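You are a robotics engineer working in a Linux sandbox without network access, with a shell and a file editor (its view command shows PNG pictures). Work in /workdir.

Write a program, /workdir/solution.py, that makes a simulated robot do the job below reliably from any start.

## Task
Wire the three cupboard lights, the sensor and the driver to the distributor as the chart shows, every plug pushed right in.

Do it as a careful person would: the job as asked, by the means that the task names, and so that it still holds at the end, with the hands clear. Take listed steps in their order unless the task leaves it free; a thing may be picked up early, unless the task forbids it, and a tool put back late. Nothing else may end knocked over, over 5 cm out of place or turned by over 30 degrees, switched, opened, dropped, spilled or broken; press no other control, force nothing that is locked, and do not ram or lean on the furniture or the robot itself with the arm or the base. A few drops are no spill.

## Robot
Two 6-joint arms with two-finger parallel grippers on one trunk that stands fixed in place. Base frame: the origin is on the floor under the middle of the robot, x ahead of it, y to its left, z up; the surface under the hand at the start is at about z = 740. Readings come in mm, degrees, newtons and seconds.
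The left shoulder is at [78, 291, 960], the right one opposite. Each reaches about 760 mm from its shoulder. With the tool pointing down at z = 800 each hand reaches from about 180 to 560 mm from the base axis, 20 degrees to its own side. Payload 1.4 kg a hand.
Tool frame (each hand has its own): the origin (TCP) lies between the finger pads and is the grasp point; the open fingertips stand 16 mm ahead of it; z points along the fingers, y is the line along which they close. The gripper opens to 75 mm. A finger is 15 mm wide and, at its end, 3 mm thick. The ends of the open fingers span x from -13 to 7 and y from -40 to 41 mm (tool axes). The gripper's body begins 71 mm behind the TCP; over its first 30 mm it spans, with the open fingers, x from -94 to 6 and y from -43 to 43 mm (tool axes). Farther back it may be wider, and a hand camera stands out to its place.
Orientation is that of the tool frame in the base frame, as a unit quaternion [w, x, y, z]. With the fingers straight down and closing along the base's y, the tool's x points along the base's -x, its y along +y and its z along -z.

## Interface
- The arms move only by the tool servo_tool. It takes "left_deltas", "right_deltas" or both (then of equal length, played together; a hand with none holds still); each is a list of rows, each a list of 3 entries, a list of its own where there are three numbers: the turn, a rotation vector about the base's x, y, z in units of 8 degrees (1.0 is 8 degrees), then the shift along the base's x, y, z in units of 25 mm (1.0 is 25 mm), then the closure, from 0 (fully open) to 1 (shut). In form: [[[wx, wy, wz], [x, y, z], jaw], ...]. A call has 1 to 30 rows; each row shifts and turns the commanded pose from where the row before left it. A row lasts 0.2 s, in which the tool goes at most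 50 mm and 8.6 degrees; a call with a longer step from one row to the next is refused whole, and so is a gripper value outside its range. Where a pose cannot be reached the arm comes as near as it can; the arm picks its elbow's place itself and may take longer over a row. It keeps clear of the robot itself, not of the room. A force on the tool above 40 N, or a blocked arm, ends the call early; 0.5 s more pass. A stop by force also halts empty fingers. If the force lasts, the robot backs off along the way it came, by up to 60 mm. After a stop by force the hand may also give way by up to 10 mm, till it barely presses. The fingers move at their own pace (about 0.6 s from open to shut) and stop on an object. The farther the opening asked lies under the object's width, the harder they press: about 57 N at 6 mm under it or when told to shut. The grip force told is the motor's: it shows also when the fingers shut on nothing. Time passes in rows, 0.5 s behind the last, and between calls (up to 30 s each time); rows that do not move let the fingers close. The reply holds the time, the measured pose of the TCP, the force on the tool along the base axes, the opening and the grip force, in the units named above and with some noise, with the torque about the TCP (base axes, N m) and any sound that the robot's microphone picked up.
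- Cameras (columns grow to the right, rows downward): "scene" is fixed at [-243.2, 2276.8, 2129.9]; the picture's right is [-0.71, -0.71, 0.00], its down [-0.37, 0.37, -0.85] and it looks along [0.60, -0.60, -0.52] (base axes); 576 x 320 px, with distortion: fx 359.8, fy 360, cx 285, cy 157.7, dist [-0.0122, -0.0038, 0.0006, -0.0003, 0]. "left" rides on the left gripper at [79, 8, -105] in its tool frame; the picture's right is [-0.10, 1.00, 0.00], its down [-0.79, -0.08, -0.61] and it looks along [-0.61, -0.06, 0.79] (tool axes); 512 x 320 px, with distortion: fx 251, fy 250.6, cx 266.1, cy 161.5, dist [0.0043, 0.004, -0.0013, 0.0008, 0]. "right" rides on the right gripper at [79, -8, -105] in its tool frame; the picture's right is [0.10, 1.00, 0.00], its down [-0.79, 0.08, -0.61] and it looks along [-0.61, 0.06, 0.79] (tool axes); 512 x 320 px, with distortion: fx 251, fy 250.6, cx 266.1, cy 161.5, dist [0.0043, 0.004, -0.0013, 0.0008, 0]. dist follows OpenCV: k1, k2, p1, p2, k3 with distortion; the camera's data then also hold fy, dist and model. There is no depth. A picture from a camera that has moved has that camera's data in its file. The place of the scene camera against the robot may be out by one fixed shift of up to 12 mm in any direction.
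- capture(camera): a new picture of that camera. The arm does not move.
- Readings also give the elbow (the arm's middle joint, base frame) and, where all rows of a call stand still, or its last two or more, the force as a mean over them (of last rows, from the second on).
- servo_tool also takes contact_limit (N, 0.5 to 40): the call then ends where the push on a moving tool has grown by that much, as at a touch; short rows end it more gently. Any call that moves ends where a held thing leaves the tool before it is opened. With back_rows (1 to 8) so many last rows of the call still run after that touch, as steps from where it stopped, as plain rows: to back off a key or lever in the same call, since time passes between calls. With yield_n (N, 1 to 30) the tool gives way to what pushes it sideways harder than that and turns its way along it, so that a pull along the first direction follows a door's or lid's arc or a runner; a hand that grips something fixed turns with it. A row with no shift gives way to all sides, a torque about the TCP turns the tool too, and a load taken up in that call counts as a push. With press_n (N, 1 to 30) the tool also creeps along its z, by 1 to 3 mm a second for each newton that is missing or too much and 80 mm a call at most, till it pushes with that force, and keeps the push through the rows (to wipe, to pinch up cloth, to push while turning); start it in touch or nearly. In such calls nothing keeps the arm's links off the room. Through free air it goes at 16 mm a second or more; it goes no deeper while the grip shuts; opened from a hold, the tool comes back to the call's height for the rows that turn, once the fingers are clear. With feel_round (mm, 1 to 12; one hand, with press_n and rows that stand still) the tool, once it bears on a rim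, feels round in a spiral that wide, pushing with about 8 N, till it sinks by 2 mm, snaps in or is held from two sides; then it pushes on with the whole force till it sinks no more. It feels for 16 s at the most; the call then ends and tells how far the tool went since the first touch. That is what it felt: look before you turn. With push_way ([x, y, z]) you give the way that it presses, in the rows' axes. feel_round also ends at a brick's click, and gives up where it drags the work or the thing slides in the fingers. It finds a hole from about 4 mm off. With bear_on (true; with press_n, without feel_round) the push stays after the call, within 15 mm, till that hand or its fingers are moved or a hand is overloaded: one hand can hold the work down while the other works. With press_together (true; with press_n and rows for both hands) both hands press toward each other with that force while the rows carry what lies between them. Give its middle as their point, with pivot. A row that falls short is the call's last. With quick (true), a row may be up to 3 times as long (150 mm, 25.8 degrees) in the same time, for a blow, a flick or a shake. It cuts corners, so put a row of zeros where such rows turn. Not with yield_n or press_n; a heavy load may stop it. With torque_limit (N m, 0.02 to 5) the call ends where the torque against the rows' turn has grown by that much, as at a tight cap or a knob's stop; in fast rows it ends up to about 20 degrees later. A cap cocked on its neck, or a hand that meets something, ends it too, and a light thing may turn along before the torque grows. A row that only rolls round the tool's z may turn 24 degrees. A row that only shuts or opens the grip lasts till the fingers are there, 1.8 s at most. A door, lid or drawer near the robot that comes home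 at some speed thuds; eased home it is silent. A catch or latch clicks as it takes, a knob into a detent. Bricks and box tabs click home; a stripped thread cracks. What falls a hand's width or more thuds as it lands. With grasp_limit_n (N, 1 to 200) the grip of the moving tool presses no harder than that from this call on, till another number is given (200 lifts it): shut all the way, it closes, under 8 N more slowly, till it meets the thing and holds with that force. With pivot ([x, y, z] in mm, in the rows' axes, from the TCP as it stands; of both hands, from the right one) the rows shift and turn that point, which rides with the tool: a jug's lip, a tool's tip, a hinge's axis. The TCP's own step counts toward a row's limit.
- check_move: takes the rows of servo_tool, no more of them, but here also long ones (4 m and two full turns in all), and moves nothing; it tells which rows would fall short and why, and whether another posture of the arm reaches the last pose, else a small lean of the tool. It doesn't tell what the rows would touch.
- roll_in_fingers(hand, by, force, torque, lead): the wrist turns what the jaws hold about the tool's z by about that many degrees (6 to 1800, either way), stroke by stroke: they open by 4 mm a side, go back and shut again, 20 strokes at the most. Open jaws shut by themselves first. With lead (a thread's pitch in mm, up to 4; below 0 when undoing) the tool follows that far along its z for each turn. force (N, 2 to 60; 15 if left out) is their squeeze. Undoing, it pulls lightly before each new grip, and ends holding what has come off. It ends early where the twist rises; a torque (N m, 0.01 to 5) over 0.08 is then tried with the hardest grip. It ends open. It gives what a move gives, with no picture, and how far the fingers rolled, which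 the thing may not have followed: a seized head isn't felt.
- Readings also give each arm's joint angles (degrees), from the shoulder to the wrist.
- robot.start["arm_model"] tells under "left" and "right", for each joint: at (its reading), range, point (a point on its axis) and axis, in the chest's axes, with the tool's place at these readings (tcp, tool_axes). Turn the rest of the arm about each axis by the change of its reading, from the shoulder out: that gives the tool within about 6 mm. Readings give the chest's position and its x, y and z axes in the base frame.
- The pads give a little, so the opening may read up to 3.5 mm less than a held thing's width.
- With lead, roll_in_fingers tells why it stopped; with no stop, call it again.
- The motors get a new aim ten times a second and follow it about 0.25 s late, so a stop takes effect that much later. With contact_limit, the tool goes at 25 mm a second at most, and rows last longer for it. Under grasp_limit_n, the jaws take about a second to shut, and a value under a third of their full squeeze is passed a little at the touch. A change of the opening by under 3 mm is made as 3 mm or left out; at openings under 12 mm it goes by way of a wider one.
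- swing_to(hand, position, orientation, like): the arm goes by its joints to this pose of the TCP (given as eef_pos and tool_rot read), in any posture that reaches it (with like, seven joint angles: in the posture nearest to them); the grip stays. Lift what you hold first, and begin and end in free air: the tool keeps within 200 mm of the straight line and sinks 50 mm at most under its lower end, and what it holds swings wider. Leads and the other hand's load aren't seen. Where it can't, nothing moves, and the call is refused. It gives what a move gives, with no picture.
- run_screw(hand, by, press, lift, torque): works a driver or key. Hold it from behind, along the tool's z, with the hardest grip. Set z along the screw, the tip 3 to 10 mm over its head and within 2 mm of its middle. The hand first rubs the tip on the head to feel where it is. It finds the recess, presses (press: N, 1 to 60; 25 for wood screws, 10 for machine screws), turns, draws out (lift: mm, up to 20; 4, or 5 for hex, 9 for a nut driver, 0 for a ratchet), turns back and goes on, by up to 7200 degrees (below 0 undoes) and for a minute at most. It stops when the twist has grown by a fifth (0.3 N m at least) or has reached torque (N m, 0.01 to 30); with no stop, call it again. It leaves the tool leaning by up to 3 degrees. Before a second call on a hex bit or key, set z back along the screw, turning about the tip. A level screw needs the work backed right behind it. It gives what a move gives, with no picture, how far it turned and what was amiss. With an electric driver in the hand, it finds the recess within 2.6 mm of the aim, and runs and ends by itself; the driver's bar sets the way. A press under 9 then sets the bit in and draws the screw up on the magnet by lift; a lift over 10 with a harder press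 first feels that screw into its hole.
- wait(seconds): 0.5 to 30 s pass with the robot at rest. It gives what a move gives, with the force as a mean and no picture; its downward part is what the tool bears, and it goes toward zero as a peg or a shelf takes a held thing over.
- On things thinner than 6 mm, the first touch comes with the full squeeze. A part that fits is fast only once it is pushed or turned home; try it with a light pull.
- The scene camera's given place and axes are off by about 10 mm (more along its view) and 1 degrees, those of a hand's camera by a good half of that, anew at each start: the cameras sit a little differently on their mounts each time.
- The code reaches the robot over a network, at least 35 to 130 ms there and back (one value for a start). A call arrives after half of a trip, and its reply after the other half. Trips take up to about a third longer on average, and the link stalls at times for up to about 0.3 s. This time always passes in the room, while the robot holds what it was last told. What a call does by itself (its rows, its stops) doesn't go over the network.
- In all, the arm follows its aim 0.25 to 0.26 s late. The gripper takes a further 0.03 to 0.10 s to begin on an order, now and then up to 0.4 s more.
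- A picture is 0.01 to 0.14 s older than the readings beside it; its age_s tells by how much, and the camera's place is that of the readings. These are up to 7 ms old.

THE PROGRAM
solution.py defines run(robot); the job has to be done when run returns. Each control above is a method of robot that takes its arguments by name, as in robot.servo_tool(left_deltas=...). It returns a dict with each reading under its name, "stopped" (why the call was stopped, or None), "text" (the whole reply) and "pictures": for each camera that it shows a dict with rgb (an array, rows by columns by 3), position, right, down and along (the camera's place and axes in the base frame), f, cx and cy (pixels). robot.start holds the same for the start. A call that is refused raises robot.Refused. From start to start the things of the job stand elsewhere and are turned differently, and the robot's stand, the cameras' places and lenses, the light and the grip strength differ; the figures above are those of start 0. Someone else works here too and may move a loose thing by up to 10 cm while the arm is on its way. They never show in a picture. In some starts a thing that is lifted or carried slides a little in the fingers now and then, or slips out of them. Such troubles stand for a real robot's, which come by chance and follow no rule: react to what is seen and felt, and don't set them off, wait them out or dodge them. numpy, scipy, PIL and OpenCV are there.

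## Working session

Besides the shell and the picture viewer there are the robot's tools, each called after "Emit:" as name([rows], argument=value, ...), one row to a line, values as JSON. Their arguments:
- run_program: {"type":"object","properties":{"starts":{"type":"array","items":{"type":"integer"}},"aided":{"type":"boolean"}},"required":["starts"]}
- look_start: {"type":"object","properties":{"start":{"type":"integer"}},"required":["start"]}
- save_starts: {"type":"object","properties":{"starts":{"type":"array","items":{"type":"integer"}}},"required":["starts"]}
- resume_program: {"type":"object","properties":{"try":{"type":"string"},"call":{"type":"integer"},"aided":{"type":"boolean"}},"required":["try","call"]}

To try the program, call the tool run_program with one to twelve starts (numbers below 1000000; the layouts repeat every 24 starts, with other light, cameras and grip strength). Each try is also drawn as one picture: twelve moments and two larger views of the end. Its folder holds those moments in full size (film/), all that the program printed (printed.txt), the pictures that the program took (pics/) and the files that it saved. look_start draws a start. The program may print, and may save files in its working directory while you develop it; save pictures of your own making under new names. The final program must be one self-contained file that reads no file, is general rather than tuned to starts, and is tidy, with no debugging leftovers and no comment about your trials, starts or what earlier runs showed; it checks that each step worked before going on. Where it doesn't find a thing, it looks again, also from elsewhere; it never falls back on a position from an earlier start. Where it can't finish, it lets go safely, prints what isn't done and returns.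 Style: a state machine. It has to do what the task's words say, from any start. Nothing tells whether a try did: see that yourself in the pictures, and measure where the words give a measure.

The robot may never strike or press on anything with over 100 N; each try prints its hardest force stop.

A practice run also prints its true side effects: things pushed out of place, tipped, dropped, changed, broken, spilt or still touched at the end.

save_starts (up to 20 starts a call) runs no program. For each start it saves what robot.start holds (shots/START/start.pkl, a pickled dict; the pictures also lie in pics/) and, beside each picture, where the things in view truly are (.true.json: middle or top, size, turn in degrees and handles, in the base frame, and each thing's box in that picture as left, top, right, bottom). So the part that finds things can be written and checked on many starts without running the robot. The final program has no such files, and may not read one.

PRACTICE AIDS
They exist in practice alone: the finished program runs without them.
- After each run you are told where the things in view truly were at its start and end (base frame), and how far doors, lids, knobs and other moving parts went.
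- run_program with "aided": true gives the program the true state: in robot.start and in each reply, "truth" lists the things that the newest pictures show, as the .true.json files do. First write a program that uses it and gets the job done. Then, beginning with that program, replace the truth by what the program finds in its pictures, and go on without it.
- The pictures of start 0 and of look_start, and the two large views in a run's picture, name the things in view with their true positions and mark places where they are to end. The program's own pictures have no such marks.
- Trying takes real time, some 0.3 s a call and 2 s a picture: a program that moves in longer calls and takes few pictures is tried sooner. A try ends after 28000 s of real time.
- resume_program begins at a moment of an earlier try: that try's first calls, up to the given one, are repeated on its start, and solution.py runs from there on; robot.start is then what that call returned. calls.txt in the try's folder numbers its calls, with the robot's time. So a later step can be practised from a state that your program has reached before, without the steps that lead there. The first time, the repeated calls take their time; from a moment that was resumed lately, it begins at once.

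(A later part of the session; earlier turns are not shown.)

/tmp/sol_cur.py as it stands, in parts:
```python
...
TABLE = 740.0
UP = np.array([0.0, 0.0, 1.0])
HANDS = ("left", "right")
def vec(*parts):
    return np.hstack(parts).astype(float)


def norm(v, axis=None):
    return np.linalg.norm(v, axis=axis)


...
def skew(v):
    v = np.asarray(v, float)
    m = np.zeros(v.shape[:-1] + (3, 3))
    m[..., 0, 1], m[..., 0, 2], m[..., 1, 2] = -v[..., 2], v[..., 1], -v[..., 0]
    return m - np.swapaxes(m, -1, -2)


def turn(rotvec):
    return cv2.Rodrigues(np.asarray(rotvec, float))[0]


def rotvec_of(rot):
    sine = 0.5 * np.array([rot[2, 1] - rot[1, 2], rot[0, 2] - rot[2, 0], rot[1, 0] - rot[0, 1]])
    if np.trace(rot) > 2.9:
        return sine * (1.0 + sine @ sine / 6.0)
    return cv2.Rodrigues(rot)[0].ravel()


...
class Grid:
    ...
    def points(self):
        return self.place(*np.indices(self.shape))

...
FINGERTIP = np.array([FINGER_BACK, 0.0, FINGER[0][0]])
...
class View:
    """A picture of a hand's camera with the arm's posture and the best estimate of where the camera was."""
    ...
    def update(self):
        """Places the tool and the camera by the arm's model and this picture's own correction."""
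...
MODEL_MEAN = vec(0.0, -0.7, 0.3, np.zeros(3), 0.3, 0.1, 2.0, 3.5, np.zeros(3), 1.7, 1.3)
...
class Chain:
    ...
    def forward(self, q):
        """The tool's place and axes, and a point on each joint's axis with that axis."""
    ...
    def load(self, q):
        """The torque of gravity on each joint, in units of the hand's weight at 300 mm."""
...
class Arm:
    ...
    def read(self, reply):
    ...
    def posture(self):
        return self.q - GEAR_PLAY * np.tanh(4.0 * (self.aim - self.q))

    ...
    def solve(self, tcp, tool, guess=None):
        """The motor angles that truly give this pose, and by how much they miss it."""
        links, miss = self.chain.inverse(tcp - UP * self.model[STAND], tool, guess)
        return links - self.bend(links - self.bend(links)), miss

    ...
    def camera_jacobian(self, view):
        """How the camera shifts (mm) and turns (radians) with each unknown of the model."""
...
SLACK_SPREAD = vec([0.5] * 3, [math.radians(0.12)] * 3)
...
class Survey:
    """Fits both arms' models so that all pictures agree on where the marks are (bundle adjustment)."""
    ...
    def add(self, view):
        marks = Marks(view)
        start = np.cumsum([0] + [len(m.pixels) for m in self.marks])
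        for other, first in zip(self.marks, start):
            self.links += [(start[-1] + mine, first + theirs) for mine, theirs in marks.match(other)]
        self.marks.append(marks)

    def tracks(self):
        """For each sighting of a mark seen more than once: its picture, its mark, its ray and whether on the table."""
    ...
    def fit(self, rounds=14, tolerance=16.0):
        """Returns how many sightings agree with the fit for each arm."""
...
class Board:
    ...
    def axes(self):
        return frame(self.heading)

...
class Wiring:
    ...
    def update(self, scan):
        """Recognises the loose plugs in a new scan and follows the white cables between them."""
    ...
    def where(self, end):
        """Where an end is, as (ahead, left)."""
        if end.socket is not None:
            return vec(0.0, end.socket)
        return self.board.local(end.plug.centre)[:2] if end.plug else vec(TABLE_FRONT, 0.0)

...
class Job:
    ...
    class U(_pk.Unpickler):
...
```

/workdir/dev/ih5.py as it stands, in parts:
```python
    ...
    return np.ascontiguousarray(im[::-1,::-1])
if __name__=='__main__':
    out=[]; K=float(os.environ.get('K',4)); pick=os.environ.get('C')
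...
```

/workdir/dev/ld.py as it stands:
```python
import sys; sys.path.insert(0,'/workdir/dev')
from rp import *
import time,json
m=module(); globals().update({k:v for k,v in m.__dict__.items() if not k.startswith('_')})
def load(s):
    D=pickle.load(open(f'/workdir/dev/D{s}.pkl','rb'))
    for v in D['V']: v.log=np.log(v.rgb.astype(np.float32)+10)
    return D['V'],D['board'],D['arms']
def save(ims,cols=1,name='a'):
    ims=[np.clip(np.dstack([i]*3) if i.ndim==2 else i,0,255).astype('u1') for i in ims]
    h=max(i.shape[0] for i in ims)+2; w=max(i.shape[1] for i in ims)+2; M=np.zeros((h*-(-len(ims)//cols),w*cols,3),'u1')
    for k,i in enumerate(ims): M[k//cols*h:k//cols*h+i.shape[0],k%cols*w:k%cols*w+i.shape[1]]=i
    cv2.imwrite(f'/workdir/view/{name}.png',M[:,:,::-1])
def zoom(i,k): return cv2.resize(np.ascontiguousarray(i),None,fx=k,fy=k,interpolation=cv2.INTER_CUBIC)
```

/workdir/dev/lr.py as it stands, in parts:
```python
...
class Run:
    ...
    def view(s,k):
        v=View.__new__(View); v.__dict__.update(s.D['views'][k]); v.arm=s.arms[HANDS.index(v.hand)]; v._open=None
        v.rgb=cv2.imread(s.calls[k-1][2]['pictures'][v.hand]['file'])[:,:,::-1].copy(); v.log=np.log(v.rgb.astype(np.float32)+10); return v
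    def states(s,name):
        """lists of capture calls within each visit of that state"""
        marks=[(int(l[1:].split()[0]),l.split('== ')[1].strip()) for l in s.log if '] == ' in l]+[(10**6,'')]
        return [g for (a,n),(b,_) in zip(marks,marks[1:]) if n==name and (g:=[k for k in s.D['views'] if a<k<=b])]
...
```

```bash
cd /workdir; ls shots | head -40; ls shots/2; python3 - <<'EOF'
import json,glob
for f in glob.glob('/workdir/shots/2/*.true.json')+glob.glob('/workdir/shots/2/pics/*.true.json'):
    d=json.load(open(f)); print(f); 
    for t in (d if isinstance(d,list) else d.get('things',d)): print('  ',str(t)[:200])
    break
EOF
cat dev/hooks.py
```

```text
0
1
10
11
12
13
14
15
16
17
18
19
2
20
21
22
23
24
25
26
27
28
29
3
30
31
32
33
34
35
4
5
6
7
8
9
pics
start.pkl
/workdir/shots/2/pics/000_scene.true.json
   {'name': 'white lead', 'centre': [349.0, 94.0, 742.0], 'corners': [[311.0, -117.0, 746.0], [390.0, 303.0, 746.0], [390.0, 303.0, 746.0], [311.0, -117.0, 746.0]], 'top_z': 746.0, 'box': [199, 192, 312,
   {'name': 'white plug', 'centre': [393.0, 324.0, 746.0], 'size': [13.0, 13.0, 46.0], 'yaw': -95.0, 'tilt': 90, 'foot_top_z': [740.0, 753.0], 'box': [188, 190, 200, 194]}
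   {'name': 'white plug', 'centre': [307.0, -138.0, 746.0], 'size': [13.0, 13.0, 46.0], 'yaw': 74.0, 'tilt': 90, 'foot_top_z': [740.0, 753.0], 'box': [312, 209, 325, 214]}
   {'name': 'white lead', 'centre': [364.0, 30.0, 743.0], 'corners': [[359.0, -183.0, 746.0], [359.0, -183.0, 746.0], [344.0, 243.0, 746.0], [344.0, 243.0, 746.0]], 'top_z': 746.0, 'box': [214, 192, 328,
   {'name': 'white plug', 'centre': [342.0, 264.0, 746.0], 'size': [13.0, 13.0, 46.0], 'yaw': -79.0, 'tilt': 90, 'foot_top_z': [740.0, 753.0], 'box': [201, 202, 214, 207]}
   {'name': 'white plug', 'centre': [360.0, -204.0, 746.0], 'size': [13.0, 13.0, 46.0], 'yaw': 56.0, 'tilt': 90, 'foot_top_z': [740.0, 753.0], 'box': [328, 195, 341, 199]}
   {'name': 'white lead', 'centre': [416.0, 101.0, 742.0], 'corners': [[377.0, -111.0, 746.0], [454.0, 312.0, 746.0], [454.0, 312.0, 746.0], [377.0, -111.0, 746.0]], 'top_z': 746.0, 'box': [200, 178, 309
   {'name': 'white plug', 'centre': [458.0, 333.0, 746.0], 'size': [13.0, 13.0, 46.0], 'yaw': -138.0, 'tilt': 90, 'foot_top_z': [740.0, 753.0], 'box': [189, 174, 201, 179]}
   {'name': 'white plug', 'centre': [373.0, -132.0, 746.0], 'size': [13.0, 13.0, 46.0], 'yaw': 86.0, 'tilt': 90, 'foot_top_z': [740.0, 753.0], 'box': [309, 192, 321, 197]}
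   {'name': 'black lead', 'centre': [441.0, 27.0, 744.0], 'corners': [[467.0, -100.0, 746.0], [467.0, -100.0, 746.0], [400.0, 149.0, 747.0], [400.0, 149.0, 747.0]], 'top_z': 747.0, 'box': [241, 172, 304,
   {'name': 'black plug', 'centre': [390.0, 170.0, 747.0], 'size': [13.0, 13.0, 51.0], 'yaw': -65.0, 'tilt': 89, 'foot_top_z': [740.0, 754.0], 'box': [229, 189, 241, 195]}
   {'name': 'black plug', 'centre': [471.0, -124.0, 746.0], 'size': [13.0, 13.0, 51.0], 'yaw': -180.0, 'tilt': 90, 'foot_top_z': [740.0, 753.0], 'box': [304, 170, 317, 174]}
   {'name': 'red lead', 'centre': [434.0, -286.0, 747.0], 'corners': [[431.0, -343.0, 742.0], [482.0, -216.0, 771.0], [461.0, -215.0, 766.0], [368.0, -309.0, 746.0]], 'top_z': 771.0, 'box': [334, 166, 36
   {'name': 'red plug', 'centre': [350.0, -299.0, 746.0], 'size': [13.0, 13.0, 46.0], 'yaw': 65.0, 'tilt': 90, 'foot_top_z': [740.0, 753.0], 'box': [358, 194, 364, 205]}
   {'name': 'manifold leaflet', 'centre': [709.0, -260.0, 873.0], 'size': [420.0, 193.0, 265.0], 'yaw': 90.0, 'tilt': 0, 'foot_top_z': [740.0, 1005.0], 'box': [289, 88, 377, 145]}
# ---- development hooks ----
import pickle as _pk, time as _tm, traceback as _tb, glob as _gl, os as _os
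_LOG = []; _CALLS = []; _T = [0.0]; _T0 = [0.0]; _LIMIT = 1800; _RESUME_AS = None
def note(*a):
    _LOG.append(f"[{len(_CALLS)} {_T[0]:.0f}s] " + " ".join(str(x) for x in a))
    if a[0] == "==" and _JOB and _JOB[0].wiring: _SNAPS.append((len(_CALLS), a[1], _freeze(_JOB[0])))
import io as _io
_SNAPS = []
def _freeze(job):
    class P(_pk.Pickler):
        def persistent_id(s, o):
            if isinstance(o, type) and globals().get(o.__name__) is o: return ("class", o.__name__)
            if isinstance(o, View): return ("view", o.call, o.arm.hand)
            if isinstance(o, Arm): return ("arm", o.hand)
            if isinstance(o, Scan): return ("scan", [(v.call, v.arm.hand) for v in o.views])
            if isinstance(o, Hold): return ("hold", o.along)
            if o is job.rig: return ("rig",)
    f = _io.BytesIO(); P(f).dump(job.__dict__)
    return dict(job=f.getvalue(), arms={a.hand: _pk.dumps({k: x for k, x in a.__dict__.items() if k != "chain"}) for a in job.arms}, parked=[a.hand for a in job.rig.parked], board=(job.board.origin, job.board.heading))
def _thaw(rec, folder, n, name=None):
    """the job as it was at the beginning of a state in an earlier try"""
    n, name, snap = next(x for x in _pk.load(open(f"{folder}/snaps.pkl", "rb")) if x[0] == n and name in (None, x[1]))
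    job = Job(rec); arms = {a.hand: a for a in job.arms}; first = {v.arm.hand: v for v in job.views}
    for h, a in arms.items(): a.__dict__.update(_pk.loads(snap["arms"][h]))
    job.rig.parked = {arms[h] for h in snap["parked"]}; old = _pk.load(open(f"{folder}/views.pkl", "rb"))["views"]
    _CALLS[:] = rec._old[:n]; _T[0] = _T0[0] = [c[2]["t"] for c in _CALLS if not isinstance(c[2], str) and "t" in c[2]][-1]
    for k in old:
        if k <= n:
            v = _VIEWS[k] = View.__new__(View); v.__dict__.update(old[k]); v.arm = arms[v.__dict__.pop("hand")]; v.rgb = v.log = v._open = None
    def view(k, hand):
        if not k: return first[hand]
        v = _VIEWS[k]; v.rgb = cv2.imread(_CALLS[k - 1][2]["pictures"][hand]["file"])[:, :, ::-1].copy(); v.log = np.log(v.rgb.astype(np.float32) + 10); return v
    holds = {h.along: h for g in globals().values() for h in (g if type(g) is tuple else [g]) if isinstance(h, Hold)}
    class U(_pk.Unpickler):
        def persistent_load(s, p):
            return {"class": lambda: globals()[p[1]], "view": lambda: view(*p[1:]), "arm": lambda: arms[p[1]], "rig": lambda: job.rig, "hold": lambda: holds[p[1]],
                    "scan": lambda: Scan([view(*k) for k in p[1]], Board(*snap["board"]))}[p[0]]()
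    job.__dict__.update(U(_io.BytesIO(snap["job"])).load())
    for end in job.wiring.ends: end.__dict__ = {**End(end.colour).__dict__, **end.__dict__}
    return job, name
def _history(folder):
    """start and calls of an earlier try, each picture with the name of its file"""
    start, calls = _pk.load(open(f"{folder}/calls.pkl", "rb"))
    files = sorted([f for f in _gl.glob(f"{folder}/pics/*.png") if not _os.path.basename(f).startswith("000_")], key=lambda f: int(_os.path.basename(f).split("_")[0]))
    own = [p for c in calls if not isinstance(c[2], str) for p in c[2]["pictures"].values() if "file" not in p]
    for p, f in zip(own, files[len(files) - len(own):]):
        p["file"] = f
    return start, calls
class _End(BaseException):
    pass
class _Rec:
    def __init__(s, r, resume=None):
        s._r = r; s._old = []
        s.Refused = r.Refused if r else type("Refused", (Exception,), {})
        if resume:
            s.start, s._old = _history(resume[0]); s._old = s._old[:resume[1]]
        else:
            s.start = r.start
    def __getattr__(s, n):
        def f(**k):
            if len(_CALLS) < len(s._old):
                name, kw, c = s._old[len(_CALLS)]
                if name != n or set(kw) != set(k):
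                    note("DIVERGED", name, list(kw), n, list(k)); print(_LOG[-1]); raise _End()
                _CALLS.append((name, kw, c))
                if isinstance(c, str): raise s.Refused(c)
                _T0[0] = c.get("t", _T0[0])
                r = dict(c); r["pictures"] = {h: dict(p, rgb=cv2.imread(p["file"])[:, :, ::-1].copy()) for h, p in c["pictures"].items()}
            elif s._r is None or _T[0] > _T0[0] + _LIMIT:
                raise _End()
            else:
                try:
                    r = getattr(s._r, n)(**k)
                except s._r.Refused as e:
                    _CALLS.append((n, k, str(e))); raise
                c = dict(r); c["pictures"] = {h: {a: b for a, b in p.items() if a != "rgb"} for h, p in r.get("pictures", {}).items()}
                _CALLS.append((n, k, c))
            _T[0] = r.get("t", _T[0])
            if r.get("stopped"): note("  stopped:", r["stopped"][:110])
            return r
        return f
_VIEWS = {}; _JOB = []
_vi = View.__init__
def _view_init(self, *a):
    _vi(self, *a); self.call = len(_CALLS); _VIEWS[len(_CALLS)] = self
    for k in [k for k in _VIEWS if 0 < k < len(_CALLS) - 40 and _VIEWS[k].rgb is not None and _JOB and _JOB[0].wiring and _VIEWS[k] not in _JOB[0].views and not (_JOB[0].table and _VIEWS[k] in _JOB[0].table.views)]:
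        _VIEWS[k].rgb = _VIEWS[k].log = _VIEWS[k]._open = None
View.__init__ = _view_init
_ji = Job.__init__
def _job_init(self, *a):
    _JOB.append(self); _ji(self, *a)
Job.__init__ = _job_init
def _dump_views(path):
    job = _JOB[0]
    _pk.dump(dict(board=job.board and (job.board.origin, job.board.heading), arms={a.hand: dict(model=a.model, eye=a.eye, hand_margin=a.hand_margin) for a in job.arms},
                  views={k: dict({n: x for n, x in v.__dict__.items() if n not in ("rgb", "log", "_open", "arm")}, hand=v.arm.hand) for k, v in _VIEWS.items() if k}), open(path, "wb"))
_run = run
def run(robot):
    np.set_printoptions(precision=2, suppress=True, linewidth=220)
    global _RESUME
    def apart(r):
        c = _pk.load(open(f"{r[0]}/calls.pkl", "rb"))[1][r[1] - 1][2]
        d = robot.start
        if "t" in c: return sum(norm(vec(c[h + "_eef_pos"]) - d[h + "_eef_pos"]) for h in HANDS) if "t" in d else 1e9
        return min([norm(vec(p["position"]) - d["pictures"][h]["position"]) for h, p in c["pictures"].items() if h in d.get("pictures", {})] + [1e9])
    _RESUME = min(_RESUME, key=apart) if _RESUME and robot.start.get("t", 1) > 0 else None
    rec = _Rec(robot, _RESUME)
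    try:
        if _RESUME:
            job, name = _thaw(rec, *_RESUME); job.run(State[_RESUME_AS or name])
        else:
            _run(rec)
    except _End:
        note("TIME LIMIT"); print("dev time limit")
    except Exception:
        note(_tb.format_exc()); print(_tb.format_exc()[-600:])
    note("cpu", _tm.process_time()); _dump_views("views.pkl"); _pk.dump(_SNAPS, open("snaps.pkl", "wb"))
    _pk.dump((dict(rec.start), _CALLS), open("calls.pkl", "wb")); open("log.txt", "w").write("\n".join(_LOG) + "\n")
```

```bash
cd /workdir; cat > dev/t30.py <<'EOF'
"""t30 RUN: pose errors of the scan and inspect views, by a fit with the survey views and free slack"""
import sys
exec(open('/workdir/dev/lr.py').read())
np.set_printoptions(precision=1,suppress=True,linewidth=200)
R=Run(sys.argv[1])
sv=R.states('SURVEY')[0]; extra=R.states('SCAN')[0]+[g[0] for g in R.states('INSPECT')][:int(sys.argv[2]) if len(sys.argv)>2 else 6]
S=Survey(R.arms); V={k:R.view(k) for k in sv+extra}
for k in V: S.add(V[k])
which,mark,rays,on=S.tracks()
views=list(V.values()); keys=list(V)
# map from the survey views alone
from scipy.optimize import least_squares
ns=len(sv)
for i in range(len(keys)):
    v=views[i]; P=[];U=[]
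    for j in np.flatnonzero((which==i)&on):
        o=np.flatnonzero((mark==mark[j])&(which<ns)&(which!=i))
        if len(o):
            pts=[]
            for t in o:
                w=views[which[t]]; r=w.axes@np.r_[rays[t],1]; pts.append(w.eye+r*(TABLE-w.eye[2])/r[2])
            P.append(np.median(pts,0)); U.append(rays[j])
    if len(P)<8: print(keys[i],v.hand,'few',len(P)); continue
    P=np.array(P);U=np.array(U); tip=v.tcp+v.tool@FINGERTIP
    def res(x):
        sp=turn(np.radians(x[3:])); eye=tip+x[:3]+sp@(v.eye-tip); l=(P-eye)@(sp@v.axes); return np.r_[(250*(l[:,:2]/l[:,2:]-U)).ravel(),x[:3]/10,x[3:]/3]
    r=least_squares(res,np.zeros(6),loss='soft_l1',f_scale=.7)
    print(keys[i],'S' if i<ns else ' ',v.hand[0],len(P),'tip',tip.round(),'q',v.posture.round(),'d',r.x[:3],'rot',r.x[3:],'rms',np.median(np.abs(r.fun)).round(2))
EOF
time python3 dev/t30.py 025_start98 4
```

```text
3 S l 152 tip [308. 326. 940.] q [ -5.   8. 102.  75.  91.  -6.] d [-0.4  0.6 -0.7] rot [-0.2 -0.2 -0. ] rms 0.28
5 S l 153 tip [336. 139. 965.] q [27.  9. 95. 68. 94. 27.] d [ 0.2 -0.1  0.2] rot [ 0.   0.1 -0. ] rms 0.29
7 S l 53 tip [384. 208. 941.] q [ 17.  -4. 117.  40.  98.  15.] d [-0.7 -0.2  0. ] rot [-0.1 -0.1  0.1] rms 0.28
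9 S l 76 tip [383.   6. 938.] q [42. 23. 83. 52. 98. 21.] d [ 0.1 -0.  -1. ] rot [-0.1 -0.1 -0. ] rms 0.39
11 S l 136 tip [291.  49. 903.] q [44. 24. 89. 67. 90. 15.] d [ 0.1 -0.2  0.3] rot [0.  0.1 0. ] rms 0.46
14 S r 78 tip [ 301. -332.  941.] q [ -6.   8. 102.  75.  90.  -6.] d [0.6 0.3 0.5] rot [-0.1  0.2 -0. ] rms 0.34
16 S r 112 tip [ 335. -148.  962.] q [28.  9. 94. 68. 95. 27.] d [-0.1  0.2 -0.1] rot [-0. -0. -0.] rms 0.32
18 S r 34 tip [ 381. -217.  937.] q [ 17.  -4. 117.  40.  98.  15.] d [-0.9 -0.7  0.3] rot [ 0.1 -0.1  0. ] rms 0.39
20 S r 63 tip [389. -18. 935.] q [42. 24. 82. 53. 98. 21.] d [-0.1  0.4 -2.2] rot [ 0.2 -0.3  0. ] rms 0.4
22 S r 100 tip [291. -60. 901.] q [44. 23. 90. 67. 90. 15.] d [-0.2  0.4 -0.1] rot [-0.1 -0.1 -0. ] rms 0.41
24 S r 29 tip [ 405. -296.  818.] q [  2.   9. 133.   9.  91.   1.] d [ 0.  -0.4 -0.1] rot [ 0.1 -0.2  0.2] rms 0.28
26 S r 50 tip [ 407. -171.  818.] q [ 24.  15. 125.  14. 102.  21.] d [ 0.   0.4 -0.7] rot [ 0.1 -0.4 -0.1] rms 0.4
28 S r 37 tip [410. -40. 820.] q [ 42.  29. 103.  26. 110.  37.] d [ 0.2 -1.2 -0.4] rot [ 0.3 -0.   0.4] rms 0.56
30 S r 35 tip [412.  60. 820.] q [ 51.  45.  76.  40. 113.  46.] d [-0.9  0.7 -0.1] rot [-0.3 -0.4 -0.4] rms 0.5
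32 S r 68 tip [358. -38. 827.] q [ 41.  27. 102.  38.  77. -43.] d [-0.2 -0.7  0.7] rot [-0.1 -0.1 -0. ] rms 0.64
34 S r 81 tip [ 356. -153.  828.] q [ 26.  13. 123.  28.  83. -23.] d [-0.2 -0.7 -0.6] rot [ 0.4 -0.3  0.1] rms 0.45
36 S r 30 tip [ 366. -293.  828.] q [  4.  10. 126.  33. 105.  46.] d [ 0.3  0.4 -0.2] rot [-0.2  0.1 -0.1] rms 0.56
38 S r 34 tip [ 368. -380.  827.] q [-11.  14. 119.  40. 109.  66.] d [-0.3 -0.7 -0.2] rot [ 0.4 -0.1  0. ] rms 0.46
40 S r 46 tip [ 286. -337.  837.] q [ -7.   9. 125.  48.  91.  -7.] d [-0.6 -0.4  0.3] rot [ 0.1 -0.1  0. ] rms 0.33
42 S r 100 tip [ 329. -118.  837.] q [ 30.  26. 102.  54.  90.  30.] d [-0.5 -0.2 -0.3] rot [ 0.1 -0.2 -0. ] rms 0.48
45 S l 68 tip [408. 206. 818.] q [ 16.  14. 128.  13.  99.  16.] d [-0.2 -0.1 -0.3] rot [ 0.  -0.1  0. ] rms 0.44
47 S l 46 tip [405.  80. 816.] q [ 36.  25. 112.  22. 108.  34.] d [-0.5 -0.3 -0.1] rot [ 0.2 -0.2  0.2] rms 0.7
49 S l 49 tip [405. -48. 819.] q [ 49.  42.  81.  39. 114.  47.] d [-0.4  0.6 -0.3] rot [-0.1 -0.3 -0.2] rms 0.75
51 S l 30 tip [ 410. -157.  833.] q [ 56.  69.  29.  67. 116.  54.] d [-1.5 -1.   4.1] rot [-1.8 -0.5  0.9] rms 0.41
53 S l 56 tip [361. -51. 825.] q [ 47.  41.  80.  46.  79. -34.] d [-1.2 -0.1 -0.6] rot [-0.1 -0.4  0.3] rms 0.56
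55 S l 109 tip [356.  65. 826.] q [ 37.  23. 110.  31.  86. -11.] d [-0.3 -0.1 -0.2] rot [-0.  -0.2  0.1] rms 0.52
57 S l 101 tip [366. 199. 827.] q [ 20.  16. 119.  40. 110.  65.] d [-0.   0.2  0.3] rot [-0.1 -0.1  0.1] rms 0.39
59 S l 73 tip [370. 282. 827.] q [  6.  16. 118.  48. 112.  87.] d [0.3 0.  0.2] rot [-0.1  0.1  0.1] rms 0.29
61 S l 153 tip [290. 248. 838.] q [ 10.  11. 123.  50.  91.  12.] d [0.1 0.1 0. ] rot [-0.   0.1  0. ] rms 0.3
63 S l 174 tip [327.  31. 839.] q [40. 37. 84. 62. 91. 42.] d [-0.3  0.2 -0.2] rot [-0.1 -0.2 -0.1] rms 0.44
69   l 105 tip [412. 286. 838.] q [ 1. 34. 89. 60. 91.  3.] d [-0.3  0.9 -1.6] rot [-0.3 -0.2  0.1] rms 0.41
71   l 159 tip [299. 289. 835.] q [  2.  12. 122.  49.  91.   3.] d [1.7 0.2 1.6] rot [-0.2 -0.1  0.1] rms 0.35
73   l 164 tip [296.  80. 837.] q [ 37.  26. 102.  55.  91.  38.] d [ 0.   0.3 -1.2] rot [0.1 0.1 0.2] rms 0.32
75   l 126 tip [409.  76. 837.] q [29. 47. 68. 69. 91. 30.] d [-1.9  1.9 -2.5] rot [-0.   0.1  0.2] rms 0.61
78   r 81 tip [ 413. -120.  839.] q [25. 42. 75. 65. 90. 25.] d [ 0.  -1.4  0.7] rot [0.4 0.2 0.2] rms 0.71
80   r 101 tip [ 298. -120.  836.] q [ 33.  21. 109.  51.  91.  33.] d [-0.6 -0.7 -0.4] rot [-0.1  0.  -0.1] rms 0.46
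82   r 65 tip [ 294. -327.  838.] q [ -4.  11. 123.  49.  91.  -5.] d [ 0.7 -1.2 -0.5] rot [0.4 0.1 0.1] rms 0.39
84   r 55 tip [ 408. -330.  837.] q [-3. 33. 91. 58. 91. -4.] d [ 0.  -1.2  0.7] rot [ 0.3 -0.4 -0.1] rms 0.41
120   r 49 tip [ 470. -121.  817.] q [24. 54. 58. 67. 92.  9.] d [-3.  -0.7  4.8] rot [-0.6 -1.2 -0.5] rms 0.94
130   r 25 tip [ 451. -127.  818.] q [19. 39. 85. 58. 94. 94.] d [-1.2 -1.1  1.8] rot [ 0.4 -0.3  0. ] rms 0.23
160   l 37 tip [ 380. -112.  809.] q [ 52.  66.  38.  70.  81. -46.] d [-3.3  4.6 -5.2] rot [ 0.5 -0.3  0.2] rms 0.48
189   l 39 tip [ 382. -113.  811.] q [ 52.  65.  39.  70.  80. -48.] d [-3.5  3.9 -5.3] rot [ 0.4 -0.3  0.3] rms 0.5
real	0m10.820s
user	0m17.668s
sys	0m0.850s
```

```bash
cd /workdir; cat > dev/t31.py <<'EOF'
"""t31 RUN..: nearly model-free camera poses of many views (BA with wide slack) -> /tmp/free_RUN.pkl with per-view information"""
import sys
exec(open('/workdir/dev/lr.py').read())
np.set_printoptions(precision=1,suppress=True,linewidth=200)
for name in sys.argv[1:]:
    R=Run(name)
    sv=R.states('SURVEY')[0]; sc=R.states('SCAN')
    extra=sc[0]+[k for s in ('INSPECT','GAUGE','INSERT','VERIFY') for g in R.states(s) for k in g[-1:]]
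    keys=sv+extra; V=[R.view(k) for k in keys]
    S=Survey(R.arms)
    for v in V: S.add(v)
    model=[a.model.copy() for a in R.arms]; old=[(v.eye.copy(),v.axes.copy()) for v in V]
    m.SLACK_SPREAD[:]=vec([3]*3,[math.radians(.6)]*3)
    S.fit()
    which,mark,rays,on=S.tracks(); D=S.debug; out=[]
    for i,v in enumerate(V):
        j=(which==i)&(D['err']<1.0)&(D['count'][mark]>2)
        if j.sum()<10: continue
        off=D['places'][mark[j]]-v.eye; loc=off@v.axes
        bl=np.concatenate([np.broadcast_to(np.eye(2),(j.sum(),2,2)),-(loc[:,:2]/loc[:,2:])[...,None]],2)
        bp=(2*250/loc[:,2])[:,None,None]*bl@v.axes.T; J=np.concatenate([-bp,bp@skew(off)],2).reshape(-1,6)
        out.append(dict(k=keys[i],survey=i<len(sv),hand=v.hand,q=v.posture,eye=v.eye,axes=v.axes,info=J.T@J,n=j.sum(),old=old[i]))
    pickle.dump((out,model),open(f'/tmp/free_{name}.pkl','wb')); print(name,len(V),len(out))
EOF
cat dev/ld.py; time (python3 dev/t31.py 025_start98 025_start99 025_start100 025_start101 025_start103 025_start105 > /tmp/o1 2>&1 & python3 dev/t31.py 025_start107 025_start109 025_start110 025_start111 025_start112 025_start113 > /tmp/o2 2>&1; wait); cat /tmp/o1 /tmp/o2
```

```text
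import sys; sys.path.insert(0,'/workdir/dev')
from rp import *
import time,json
m=module(); globals().update({k:v for k,v in m.__dict__.items() if not k.startswith('_')})
def load(s):
    D=pickle.load(open(f'/workdir/dev/D{s}.pkl','rb'))
    for v in D['V']: v.log=np.log(v.rgb.astype(np.float32)+10)
    return D['V'],D['board'],D['arms']
def save(ims,cols=1,name='a'):
    ims=[np.clip(np.dstack([i]*3) if i.ndim==2 else i,0,255).astype('u1') for i in ims]
    h=max(i.shape[0] for i in ims)+2; w=max(i.shape[1] for i in ims)+2; M=np.zeros((h*-(-len(ims)//cols),w*cols,3),'u1')
    for k,i in enumerate(ims): M[k//cols*h:k//cols*h+i.shape[0],k%cols*w:k%cols*w+i.shape[1]]=i
    cv2.imwrite(f'/workdir/view/{name}.png',M[:,:,::-1])
def zoom(i,k): return cv2.resize(np.ascontiguousarray(i),None,fx=k,fy=k,interpolation=cv2.INTER_CUBIC)
025_start98 49 49
025_start99 72 69
025_start100 90 80
025_start101 70 64
025_start103 75 66
025_start105 70 61
025_start107 57 49
025_start109 73 64
025_start110 81 73
025_start111 75 70
025_start112 89 78
025_start113 77 65
real	5m47.004s
user	11m19.803s
sys	0m3.026s
```

```bash
cd /workdir; cat > dev/t32.py <<'EOF'
"""t32: which extra terms of the arm model explain the free camera poses (evidence, ARD)"""
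import sys,glob
exec(open('/workdir/dev/lr.py').read())
np.set_printoptions(precision=2,suppress=True,linewidth=200)
u=math.radians(1)
def feats(arm,v):
    q=v['q']; W=View.__new__(View); W.arm=arm; W.posture=q; W.slack=np.zeros(6); W.update()
    J=arm.camera_jacobian(W); F={}
    for i in range(15): F[f'base{i}']=J[:,i:i+1]
    tcp,tool,pts,ax=arm.chain.forward(q); Jq=J[:,:6]; mid=np.array([25,30,95,50,95,20.])
    for j in range(6):
        F[f'scale{j}']=Jq[:,j:j+1]*(q[j]-mid[j])/57
        for h in (1,2,3,4,6,8):
            F[f'h{h}_{j}']=Jq[:,j:j+1]*np.array([math.sin(h*q[j]*u),math.cos(h*q[j]*u)])
        # axis misalignment and link offsets
        nxt=pts[j+1]-pts[j] if j<5 else tool[:,0]; a=np.cross(ax[j],ax[j-1] if j in(1,4,5) else nxt if j else [1,0,0]); a/=norm(a)+1e-9; b=np.cross(ax[j],a)
        F[f'tilt{j}']=u*np.column_stack([vec(np.cross(w,W.eye-pts[j]),w) for w in (a,b)])
        F[f'shift{j}']=np.column_stack([vec(w,0,0,0) for w in (a,b,ax[j])])
    load=arm.chain.load(q)
    for j in (1,2,3,4,5): F[f'sign{j}']=Jq[:,j:j+1]*np.tanh(load[j]/.02)
    for j in (1,2,3): F[f'load2_{j}']=Jq[:,j:j+1]*load[j]**2
    mom=np.cross(tcp-pts[0],-UP)/300
    F['basesag']=u*vec(np.cross(mom,W.eye-pts[0]),mom)[:,None]
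    e=vec(v['eye']-W.eye,rotvec_of(v['axes']@W.axes.T))
    return F,e,W
data=[]
for f in sorted(glob.glob('/tmp/free_025*.pkl')):
    name=f[10:-4]; R=Run(name); out,model=pickle.load(open(f,'rb'))
    for a in R.arms: a.model=MODEL_MEAN.copy()
    rows=[]
    for v in out:
        a=R.arms[HANDS.index(v['hand'])]; F,e,W=feats(a,v); c=v['eye']-vec(400,0,TABLE)
        G=np.column_stack([vec(1,0,0,0,0,0),vec(0,1,0,0,0,0),vec(np.cross(UP,c),UP)*u,vec(c,0,0,0)*.01])
        rows.append(dict(v,F=F,e=e,G=G,arm=HANDS.index(v['hand']),C=np.linalg.inv(v['info']),tip=W.tcp+W.tool@FINGERTIP-W.eye,Jq=W.arm.camera_jacobian(W)[:,:6]))
    data.append((name,rows))
pickle.dump(data,open('/tmp/feat.pkl','wb'))
EOF
python3 dev/t32.py; cat > dev/t33.py <<'EOF'
import pickle,numpy as np,math,sys
np.set_printoptions(precision=2,suppress=True,linewidth=200)
data=pickle.load(open('/tmp/feat.pkl','rb'))
names=list(data[0][1][0]['F']); sizes=[data[0][1][0]['F'][n].shape[1] for n in names]; grp=np.repeat(np.arange(len(names)),sizes); n=len(grp)
base=np.array([0.8,0.6,0.6,2,2,2,.1,.15,.4,1,.4,.4,.4,1,1])
def build(rows,slack=(.4,.08),jn=.08):
    A=[];y=[]
    for r in rows:
        C=r['C']*2+np.diag([slack[0]**2]*3+[math.radians(slack[1])**2]*3)+jn**2*r['Jq']@r['Jq'].T; L=np.linalg.inv(np.linalg.cholesky(C))
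        X=np.zeros((6,2*n+4)); X[:,r['arm']*n:(r['arm']+1)*n]=np.hstack([r['F'][k] for k in names]); X[:,-4:]=r['G']; r['X']=X
        A.append(L@X); y.append(L@r['e'])
    return np.array(A),np.array(y)
B=[build(rows) for _,rows in data]
def run(sp,learn,it=40):
    w=[np.ones(len(y)) for _,y in B]
    for t in range(it):
        S=np.r_[sp[grp],sp[grp],30,30,3,3]; m2=np.zeros(len(names)); gam=np.zeros(len(names)); ev=0; xs=[]
        for b,(A,y) in enumerate(B):
            Aw=(A*np.sqrt(w[b])[:,None,None]).reshape(-1,A.shape[2])*S; yw=(y*np.sqrt(w[b])[:,None]).ravel()
            H=Aw.T@Aw+np.eye(len(S)); P=np.linalg.inv(H); x=P@Aw.T@yw; r=y-A@(x*S); c2=(r**2).sum(1); w[b]=12/(6+c2)
            ev+=-6*np.log(1+c2/6).sum()-.5*x@x-.5*np.linalg.slogdet(H)[1]
            m2+=np.bincount(np.r_[grp,grp],(x*S)[:-4]**2); gam+=np.bincount(np.r_[grp,grp],1-np.diag(P)[:-4]); xs.append(x*S)
        sp=np.where(learn,np.sqrt(m2/(gam+1e-12)+1e-12),sp)
    return sp,ev,xs
if __name__=='__main__':
    sp=np.r_[base,np.full(len(names)-15,1e-6)]
    s,ev,xs=run(sp,np.zeros(len(names),bool),6); print('base',ev)
    sp=np.r_[base,np.full(len(names)-15,.2)]
    s,ev,xs=run(sp,np.ones(len(names),bool)); print('all',ev); xs=np.array(xs); mean=(xs[:,:n]+xs[:,n:2*n]).mean(0)/2
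    for i,k in enumerate(names):
        if s[i]>.02: print(k,s[i].round(2),mean[grp==i],end=' | ')
EOF
time python3 dev/t33.py
```

```text
base -4970.772582145111
all -2992.3466475500027
base0 0.92 [-0.13] | base1 0.78 [0.67] | base2 0.35 [-0.17] | base3 2.0 [-0.4] | base4 1.36 [-0.44] | base5 2.77 [0.17] | base10 0.37 [-0.02] | base11 0.39 [0.18] | base12 1.02 [-0.01] | base13 1.68 [-1.25] | tilt0 0.74 [-0.   -0.01] | shift0 2.4 [-0.95 -0.01 -0.1 ] | scale2 0.05 [0.02] | h1_2 0.06 [-0.01 -0.02] | shift2 0.45 [-0.05 -0.19 -0.01] | tilt5 0.11 [-0.04  0.01] | shift5 0.46 [ 0.06  0.07 -0.07] | sign1 0.26 [0.07] | sign2 0.12 [-0.02] | sign3 0.02 [-0.01] | sign5 0.03 [0.] | load2_3 4.51 [-2.99] | basesag 0.16 [-0.12] | 
real	0m1.870s
user	0m3.509s
sys	0m0.053s
```

```bash
cd /workdir; cat > dev/t34.py <<'EOF'
exec(open('/workdir/dev/t33.py').read().split("if __name__")[0])
act=np.zeros(len(names),bool); act[:15]=True; sp=np.r_[base,np.full(len(names)-15,1e-6)]
sp,ev,_=run(sp,act,12); print('base learnt',ev,sp[:15])
for step in range(9):
    res=[]
    for i in np.flatnonzero(~act):
        s=sp.copy(); s[i]=.5; l=np.zeros(len(names),bool); l[i]=True; s,e,_=run(s,l,4); res.append((e,i,s[i]))
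    res.sort(reverse=True); print([(names[i],round(e-ev),round(s,2)) for e,i,s in res[:4]])
    i=res[0][1]; act[i]=True; sp[i]=res[0][2]; sp[:15]=np.maximum(sp[:15],.05); sp,ev,xs=run(sp,act,10); print('  ->',round(ev))
xs=np.array(xs)
for i in np.flatnonzero(act):
    a=np.r_[xs[:,:n][:,grp==i],xs[:,n:2*n][:,grp==i]]; print(names[i],'spread',sp[i].round(2),'L',a[:12].mean(0),'R',a[12:].mean(0),'sd',a[:12].std(0),a[12:].std(0),'corrLR',[round(np.corrcoef(a[:12,k],a[12:,k])[0,1],1) for k in range(a.shape[1])])
EOF
time OMP_NUM_THREADS=1 python3 dev/t34.py
```

```text
base learnt -4907.773403684029 [1.15 0.31 0.42 1.92 1.26 2.66 0.05 0.21 0.07 0.84 0.39 0.44 1.04 1.41 2.11]
[('tilt0', 1545, np.float64(0.67)), ('tilt1', 144, np.float64(0.5)), ('shift0', 135, np.float64(1.87)), ('shift1', 49, np.float64(1.53))]
  -> -3342
[('shift0', 320, np.float64(2.37)), ('shift1', 102, np.float64(1.74)), ('shift2', 88, np.float64(1.38)), ('shift5', 77, np.float64(1.37))]
  -> -3015
[('load2_3', 4, np.float64(2.89)), ('shift5', 3, np.float64(0.56)), ('shift2', 3, np.float64(0.51)), ('load2_1', 2, np.float64(0.02))]
  -> -3009
[('shift5', 3, np.float64(0.56)), ('shift2', 2, np.float64(0.49)), ('load2_1', 2, np.float64(0.02)), ('basesag', 2, np.float64(0.15))]
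  -> -3004
[('basesag', 3, np.float64(0.17)), ('load2_1', 2, np.float64(0.02)), ('tilt5', 1, np.float64(0.15)), ('shift2', 0, np.float64(0.42))]
  -> -3000
[('load2_1', 1, np.float64(0.02)), ('shift2', 1, np.float64(0.46)), ('tilt5', 0, np.float64(0.14)), ('sign1', 0, np.float64(0.36))]
  -> -2995
[('tilt5', 1, np.float64(0.14)), ('shift2', 0, np.float64(0.42)), ('sign1', 0, np.float64(0.33)), ('sign5', 0, np.float64(0.06))]
  -> -2993
[('shift2', 0, np.float64(0.42)), ('sign1', 0, np.float64(0.33)), ('sign5', 0, np.float64(0.05)), ('sign2', 0, np.float64(0.18))]
  -> -2992
[('sign1', 0, np.float64(0.34)), ('sign5', 0, np.float64(0.05)), ('sign2', 0, np.float64(0.19)), ('scale4', 0, np.float64(0.04))]
  -> -2992
base0 spread 0.92 L [-0.3] R [0.05] sd [0.73] [0.95] corrLR [np.float64(-0.8)]
base1 spread 0.79 L [0.71] R [0.62] sd [0.18] [0.3] corrLR [np.float64(0.5)]
base2 spread 0.31 L [-0.17] R [-0.04] sd [0.17] [0.27] corrLR [np.float64(0.1)]
base3 spread 1.99 L [-0.18] R [-0.64] sd [2.28] [1.48] corrLR [np.float64(0.2)]
base4 spread 1.36 L [-0.92] R [0.04] sd [1.12] [1.24] corrLR [np.float64(0.4)]
base5 spread 2.76 L [-0.35] R [0.69] sd [2.95] [2.4] corrLR [np.float64(-0.1)]
base6 spread 0.0 L [-0.] R [-0.] sd [0.] [0.] corrLR [np.float64(0.1)]
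base7 spread 0.12 L [-0.07] R [-0.04] sd [0.04] [0.04] corrLR [np.float64(-0.2)]
base8 spread 0.02 L [-0.] R [-0.] sd [0.] [0.] corrLR [np.float64(-0.3)]
base9 spread 0.01 L [-0.] R [0.] sd [0.] [0.] corrLR [np.float64(-0.1)]
base10 spread 0.37 L [-0.02] R [-0.02] sd [0.4] [0.33] corrLR [np.float64(0.3)]
base11 spread 0.39 L [0.12] R [0.24] sd [0.3] [0.38] corrLR [np.float64(-0.5)]
base12 spread 1.01 L [-0.33] R [0.34] sd [0.96] [0.86] corrLR [np.float64(0.1)]
base13 spread 1.81 L [-1.59] R [-1.13] sd [1.1] [1.09] corrLR [np.float64(-0.3)]
base14 spread 0.01 L [-0.] R [-0.] sd [0.] [0.] corrLR [np.float64(-0.3)]
tilt0 spread 0.74 L [ 0.96 -0.13] R [-0.96  0.11] sd [0.25 0.11] [0.43 0.14] corrLR [np.float64(-0.4), np.float64(0.4)]
shift0 spread 2.39 L [-0.8  -0.14  1.12] R [-0.81  0.12 -1.34] sd [1.71 1.11 1.54] [1.71 1.11 1.45] corrLR [np.float64(1.0), np.float64(-1.0), np.float64(0.3)]
shift2 spread 0.38 L [-0.06 -0.16  0.07] R [-0.01 -0.09 -0.08] sd [0.05 0.16 0.15] [0.1  0.23 0.08] corrLR [np.float64(0.2), np.float64(-0.4), np.float64(0.2)]
tilt5 spread 0.12 L [-0.04  0.01] R [-0.04  0.  ] sd [0.07 0.01] [0.06 0.01] corrLR [np.float64(-0.2), np.float64(0.5)]
shift5 spread 0.59 L [0.23 0.24 0.22] R [-0.06 -0.06 -0.42] sd [0.25 0.23 0.41] [0.13 0.27 0.47] corrLR [np.float64(-0.5), np.float64(0.4), np.float64(0.2)]
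sign1 spread 0.31 L [0.11] R [0.1] sd [0.03] [0.05] corrLR [np.float64(0.5)]
load2_1 spread 0.02 L [-0.02] R [-0.01] sd [0.] [0.] corrLR [np.float64(0.1)]
load2_3 spread 4.27 L [-3.57] R [-1.94] sd [1.56] [0.68] corrLR [np.float64(-0.1)]
basesag spread 0.17 L [-0.09] R [-0.14] sd [0.04] [0.05] corrLR [np.float64(-0.4)]
real	1m51.871s
user	1m51.439s
sys	0m0.040s
```

```bash
cd /workdir; cat > dev/t35.py <<'EOF'
exec(open('/workdir/dev/t33.py').read().split("if __name__")[0])
def held(sp,mu,tag):
    S=np.r_[sp,sp,30,30,3,3]; M=np.r_[mu[0],mu[1],0,0,0,0]; E=[]
    for (name,rows),(A,y) in zip(data,B):
        s=np.array([r['survey'] for r in rows]); w=s*1.0
        for t in range(5):
            Aw=(A*np.sqrt(w)[:,None,None]).reshape(-1,A.shape[2])*S; yw=((y-A@M)*np.sqrt(w)[:,None]).ravel()
            x=np.linalg.solve(Aw.T@Aw+np.eye(len(S)),Aw.T@yw)*S+M; w=s*12/(6+((y-A@x)**2).sum(1))
        for r in rows:
            if not r['survey'] and r['n']>20:
                e=r['e']-r['X']@x; E.append(np.r_[e[:3]+np.cross(e[3:],r['tip']),np.degrees(e[3:])])
    E=np.array(E); print(tag,len(E),'rms',np.sqrt((E**2).mean(0)),'p98',np.percentile(np.abs(E),98,axis=0),'max',np.abs(E).max(0))
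sp=np.r_[base,np.full(len(names)-15,1e-6)]; held(sp[grp],np.zeros((2,n)),'old')
act=np.zeros(len(names),bool); act[:15]=True
for extra in (['tilt0','shift0'],['load2_3'],['shift5','shift2','basesag','sign1']):
    for k in extra: act[names.index(k)]=True; sp[names.index(k)]=1.
    sp[:15]=np.maximum(sp[:15],.1); sp,ev,xs=run(sp,act,15); xs=np.array(xs); mu=np.array([xs[:,:n].mean(0),xs[:,n:2*n].mean(0)]); mu[:,[0,3,4,5,10,11,12]]=0
    s=sp[grp].copy(); t=np.flatnonzero(grp==names.index('tilt0')); s[t]=[.35,.15]; s[:15]=np.maximum(s[:15],.1); held(s,mu,str(extra)); print(ev)
EOF
time OMP_NUM_THREADS=1 python3 dev/t35.py; python3 - <<'EOF'
exec(open('/workdir/dev/lr.py').read())
R=Run('025_start98')
for a in R.arms: print(a.chain.axes.round(3), a.chain.points.round(1))
EOF
```

```text
old 387 rms [1.52 1.29 1.73 0.34 0.27 0.18] p98 [3.51 2.77 3.73 0.78 0.67 0.37] max [11.34 11.96 13.98  2.33  1.25  1.61]
['tilt0', 'shift0'] 387 rms [1.13 1.13 1.14 0.18 0.2  0.14] p98 [2.15 2.24 1.99 0.45 0.52 0.32] max [12.17 12.6  15.35  2.13  1.81  1.56]
-3014.8932794192374
['load2_3'] 387 rms [1.12 1.11 1.14 0.18 0.2  0.14] p98 [2.15 2.25 1.97 0.43 0.51 0.32] max [12.08 12.45 15.36  2.1   1.79  1.56]
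-3008.4832761327107
['shift5', 'shift2', 'basesag', 'sign1'] 387 rms [1.1  1.11 1.15 0.18 0.19 0.14] p98 [2.02 2.18 1.99 0.43 0.48 0.32] max [11.88 12.5  15.34  2.08  1.8   1.55]
-2997.4462905806868
[[ 0.    0.   -1.  ]
 [ 0.67  0.74  0.  ]
 [ 0.67  0.74  0.  ]
 [ 0.67  0.74  0.  ]
 [ 0.74 -0.67 -0.02]
 [ 0.01 -0.02  1.  ]] [[  60.   300.   919.1]
 [  74.9  286.6  960. ]
 [ 118.   248.  1217.6]
 [ 304.7   80.6 1245.6]
 [ 333.2   55.1 1171. ]
 [ 303.6   82.  1136.3]]
[[ 0.    0.    1.  ]
 [-0.23  0.97  0.  ]
 [-0.23  0.97  0.  ]
 [-0.23  0.97  0.  ]
 [-0.97 -0.23 -0.  ]
 [ 0.    0.01 -1.  ]] [[  59.8 -300.   919.1]
 [  79.3 -295.4  960. ]
 [ 119.7 -285.9 1220.7]
 [ 365.2 -228.3 1222.2]
 [ 403.9 -219.4 1148.4]
 [ 365.5 -228.  1113. ]]
real	0m2.721s
user	0m2.671s
sys	0m0.038s
```

```bash
cd /workdir; cat >> dev/t35.py <<'EOF'
S=np.r_[s,s,30,30,3,3]; M=np.r_[mu[0],mu[1],0,0,0,0]
for (name,rows),(A,y) in zip(data,B):
    sv=np.array([r['survey'] for r in rows]); w=sv*1.0
    for t in range(5):
        Aw=(A*np.sqrt(w)[:,None,None]).reshape(-1,A.shape[2])*S; yw=((y-A@M)*np.sqrt(w)[:,None]).ravel()
        x=np.linalg.solve(Aw.T@Aw+np.eye(len(S)),Aw.T@yw)*S+M; w=sv*12/(6+((y-A@x)**2).sum(1))
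    for r,a,yy in zip(rows,A,y):
        e=r['e']-r['X']@x; d=e[:3]+np.cross(e[3:],r['tip']); c=((yy-a@x)**2).sum()
        if np.linalg.norm(d)>3.5 and c>20: print(name,r['k'],r['hand'],r['survey'],r['n'],r['q'].round(),d,np.degrees(e[3:]),round(c))
EOF
OMP_NUM_THREADS=1 python3 dev/t35.py | tail -n +8
```

```text
025_start103 109 left False 109 [ 48.  73.  27.  76.  89. -32.] [-11.37   9.94  -9.66] [ 1.55  1.42 -0.1 ] 489
025_start103 136 left False 144 [ 47.  72.  28.  75.  89. -36.] [-4.93  4.88 -1.79] [0.14 0.06 0.02] 179
025_start103 161 left False 146 [ 48.  71.  25.  77.  89. -36.] [-11.88  12.5  -15.34] [2.08 1.8  0.04] 719
025_start105 453 left False 14 [  7.  22. 120.  29.  91.   1.] [-3.52 -1.7   3.5 ] [-0.22  0.31 -0.52] 86
025_start110 776 left False 70 [37. 58. 47. 72. 93. 22.] [ 3.27 -2.32  5.13] [-0.77 -0.85  0.02] 58
025_start110 808 left False 13 [37. 59. 44. 74. 93. 22.] [ 25.52 -16.42  28.62] [-3.53 -4.01  0.47] 2064
025_start113 619 left False 11 [-24.  15. 127.  37.  92.  75.] [  0.71  -3.11 -12.17] [ 0.12 -2.69  1.54] 88
025_start98 51 left True 89 [ 56.  69.  29.  67. 116.  54.] [  6.78 -10.6   16.31] [-2.46 -1.8   0.01] 439
```

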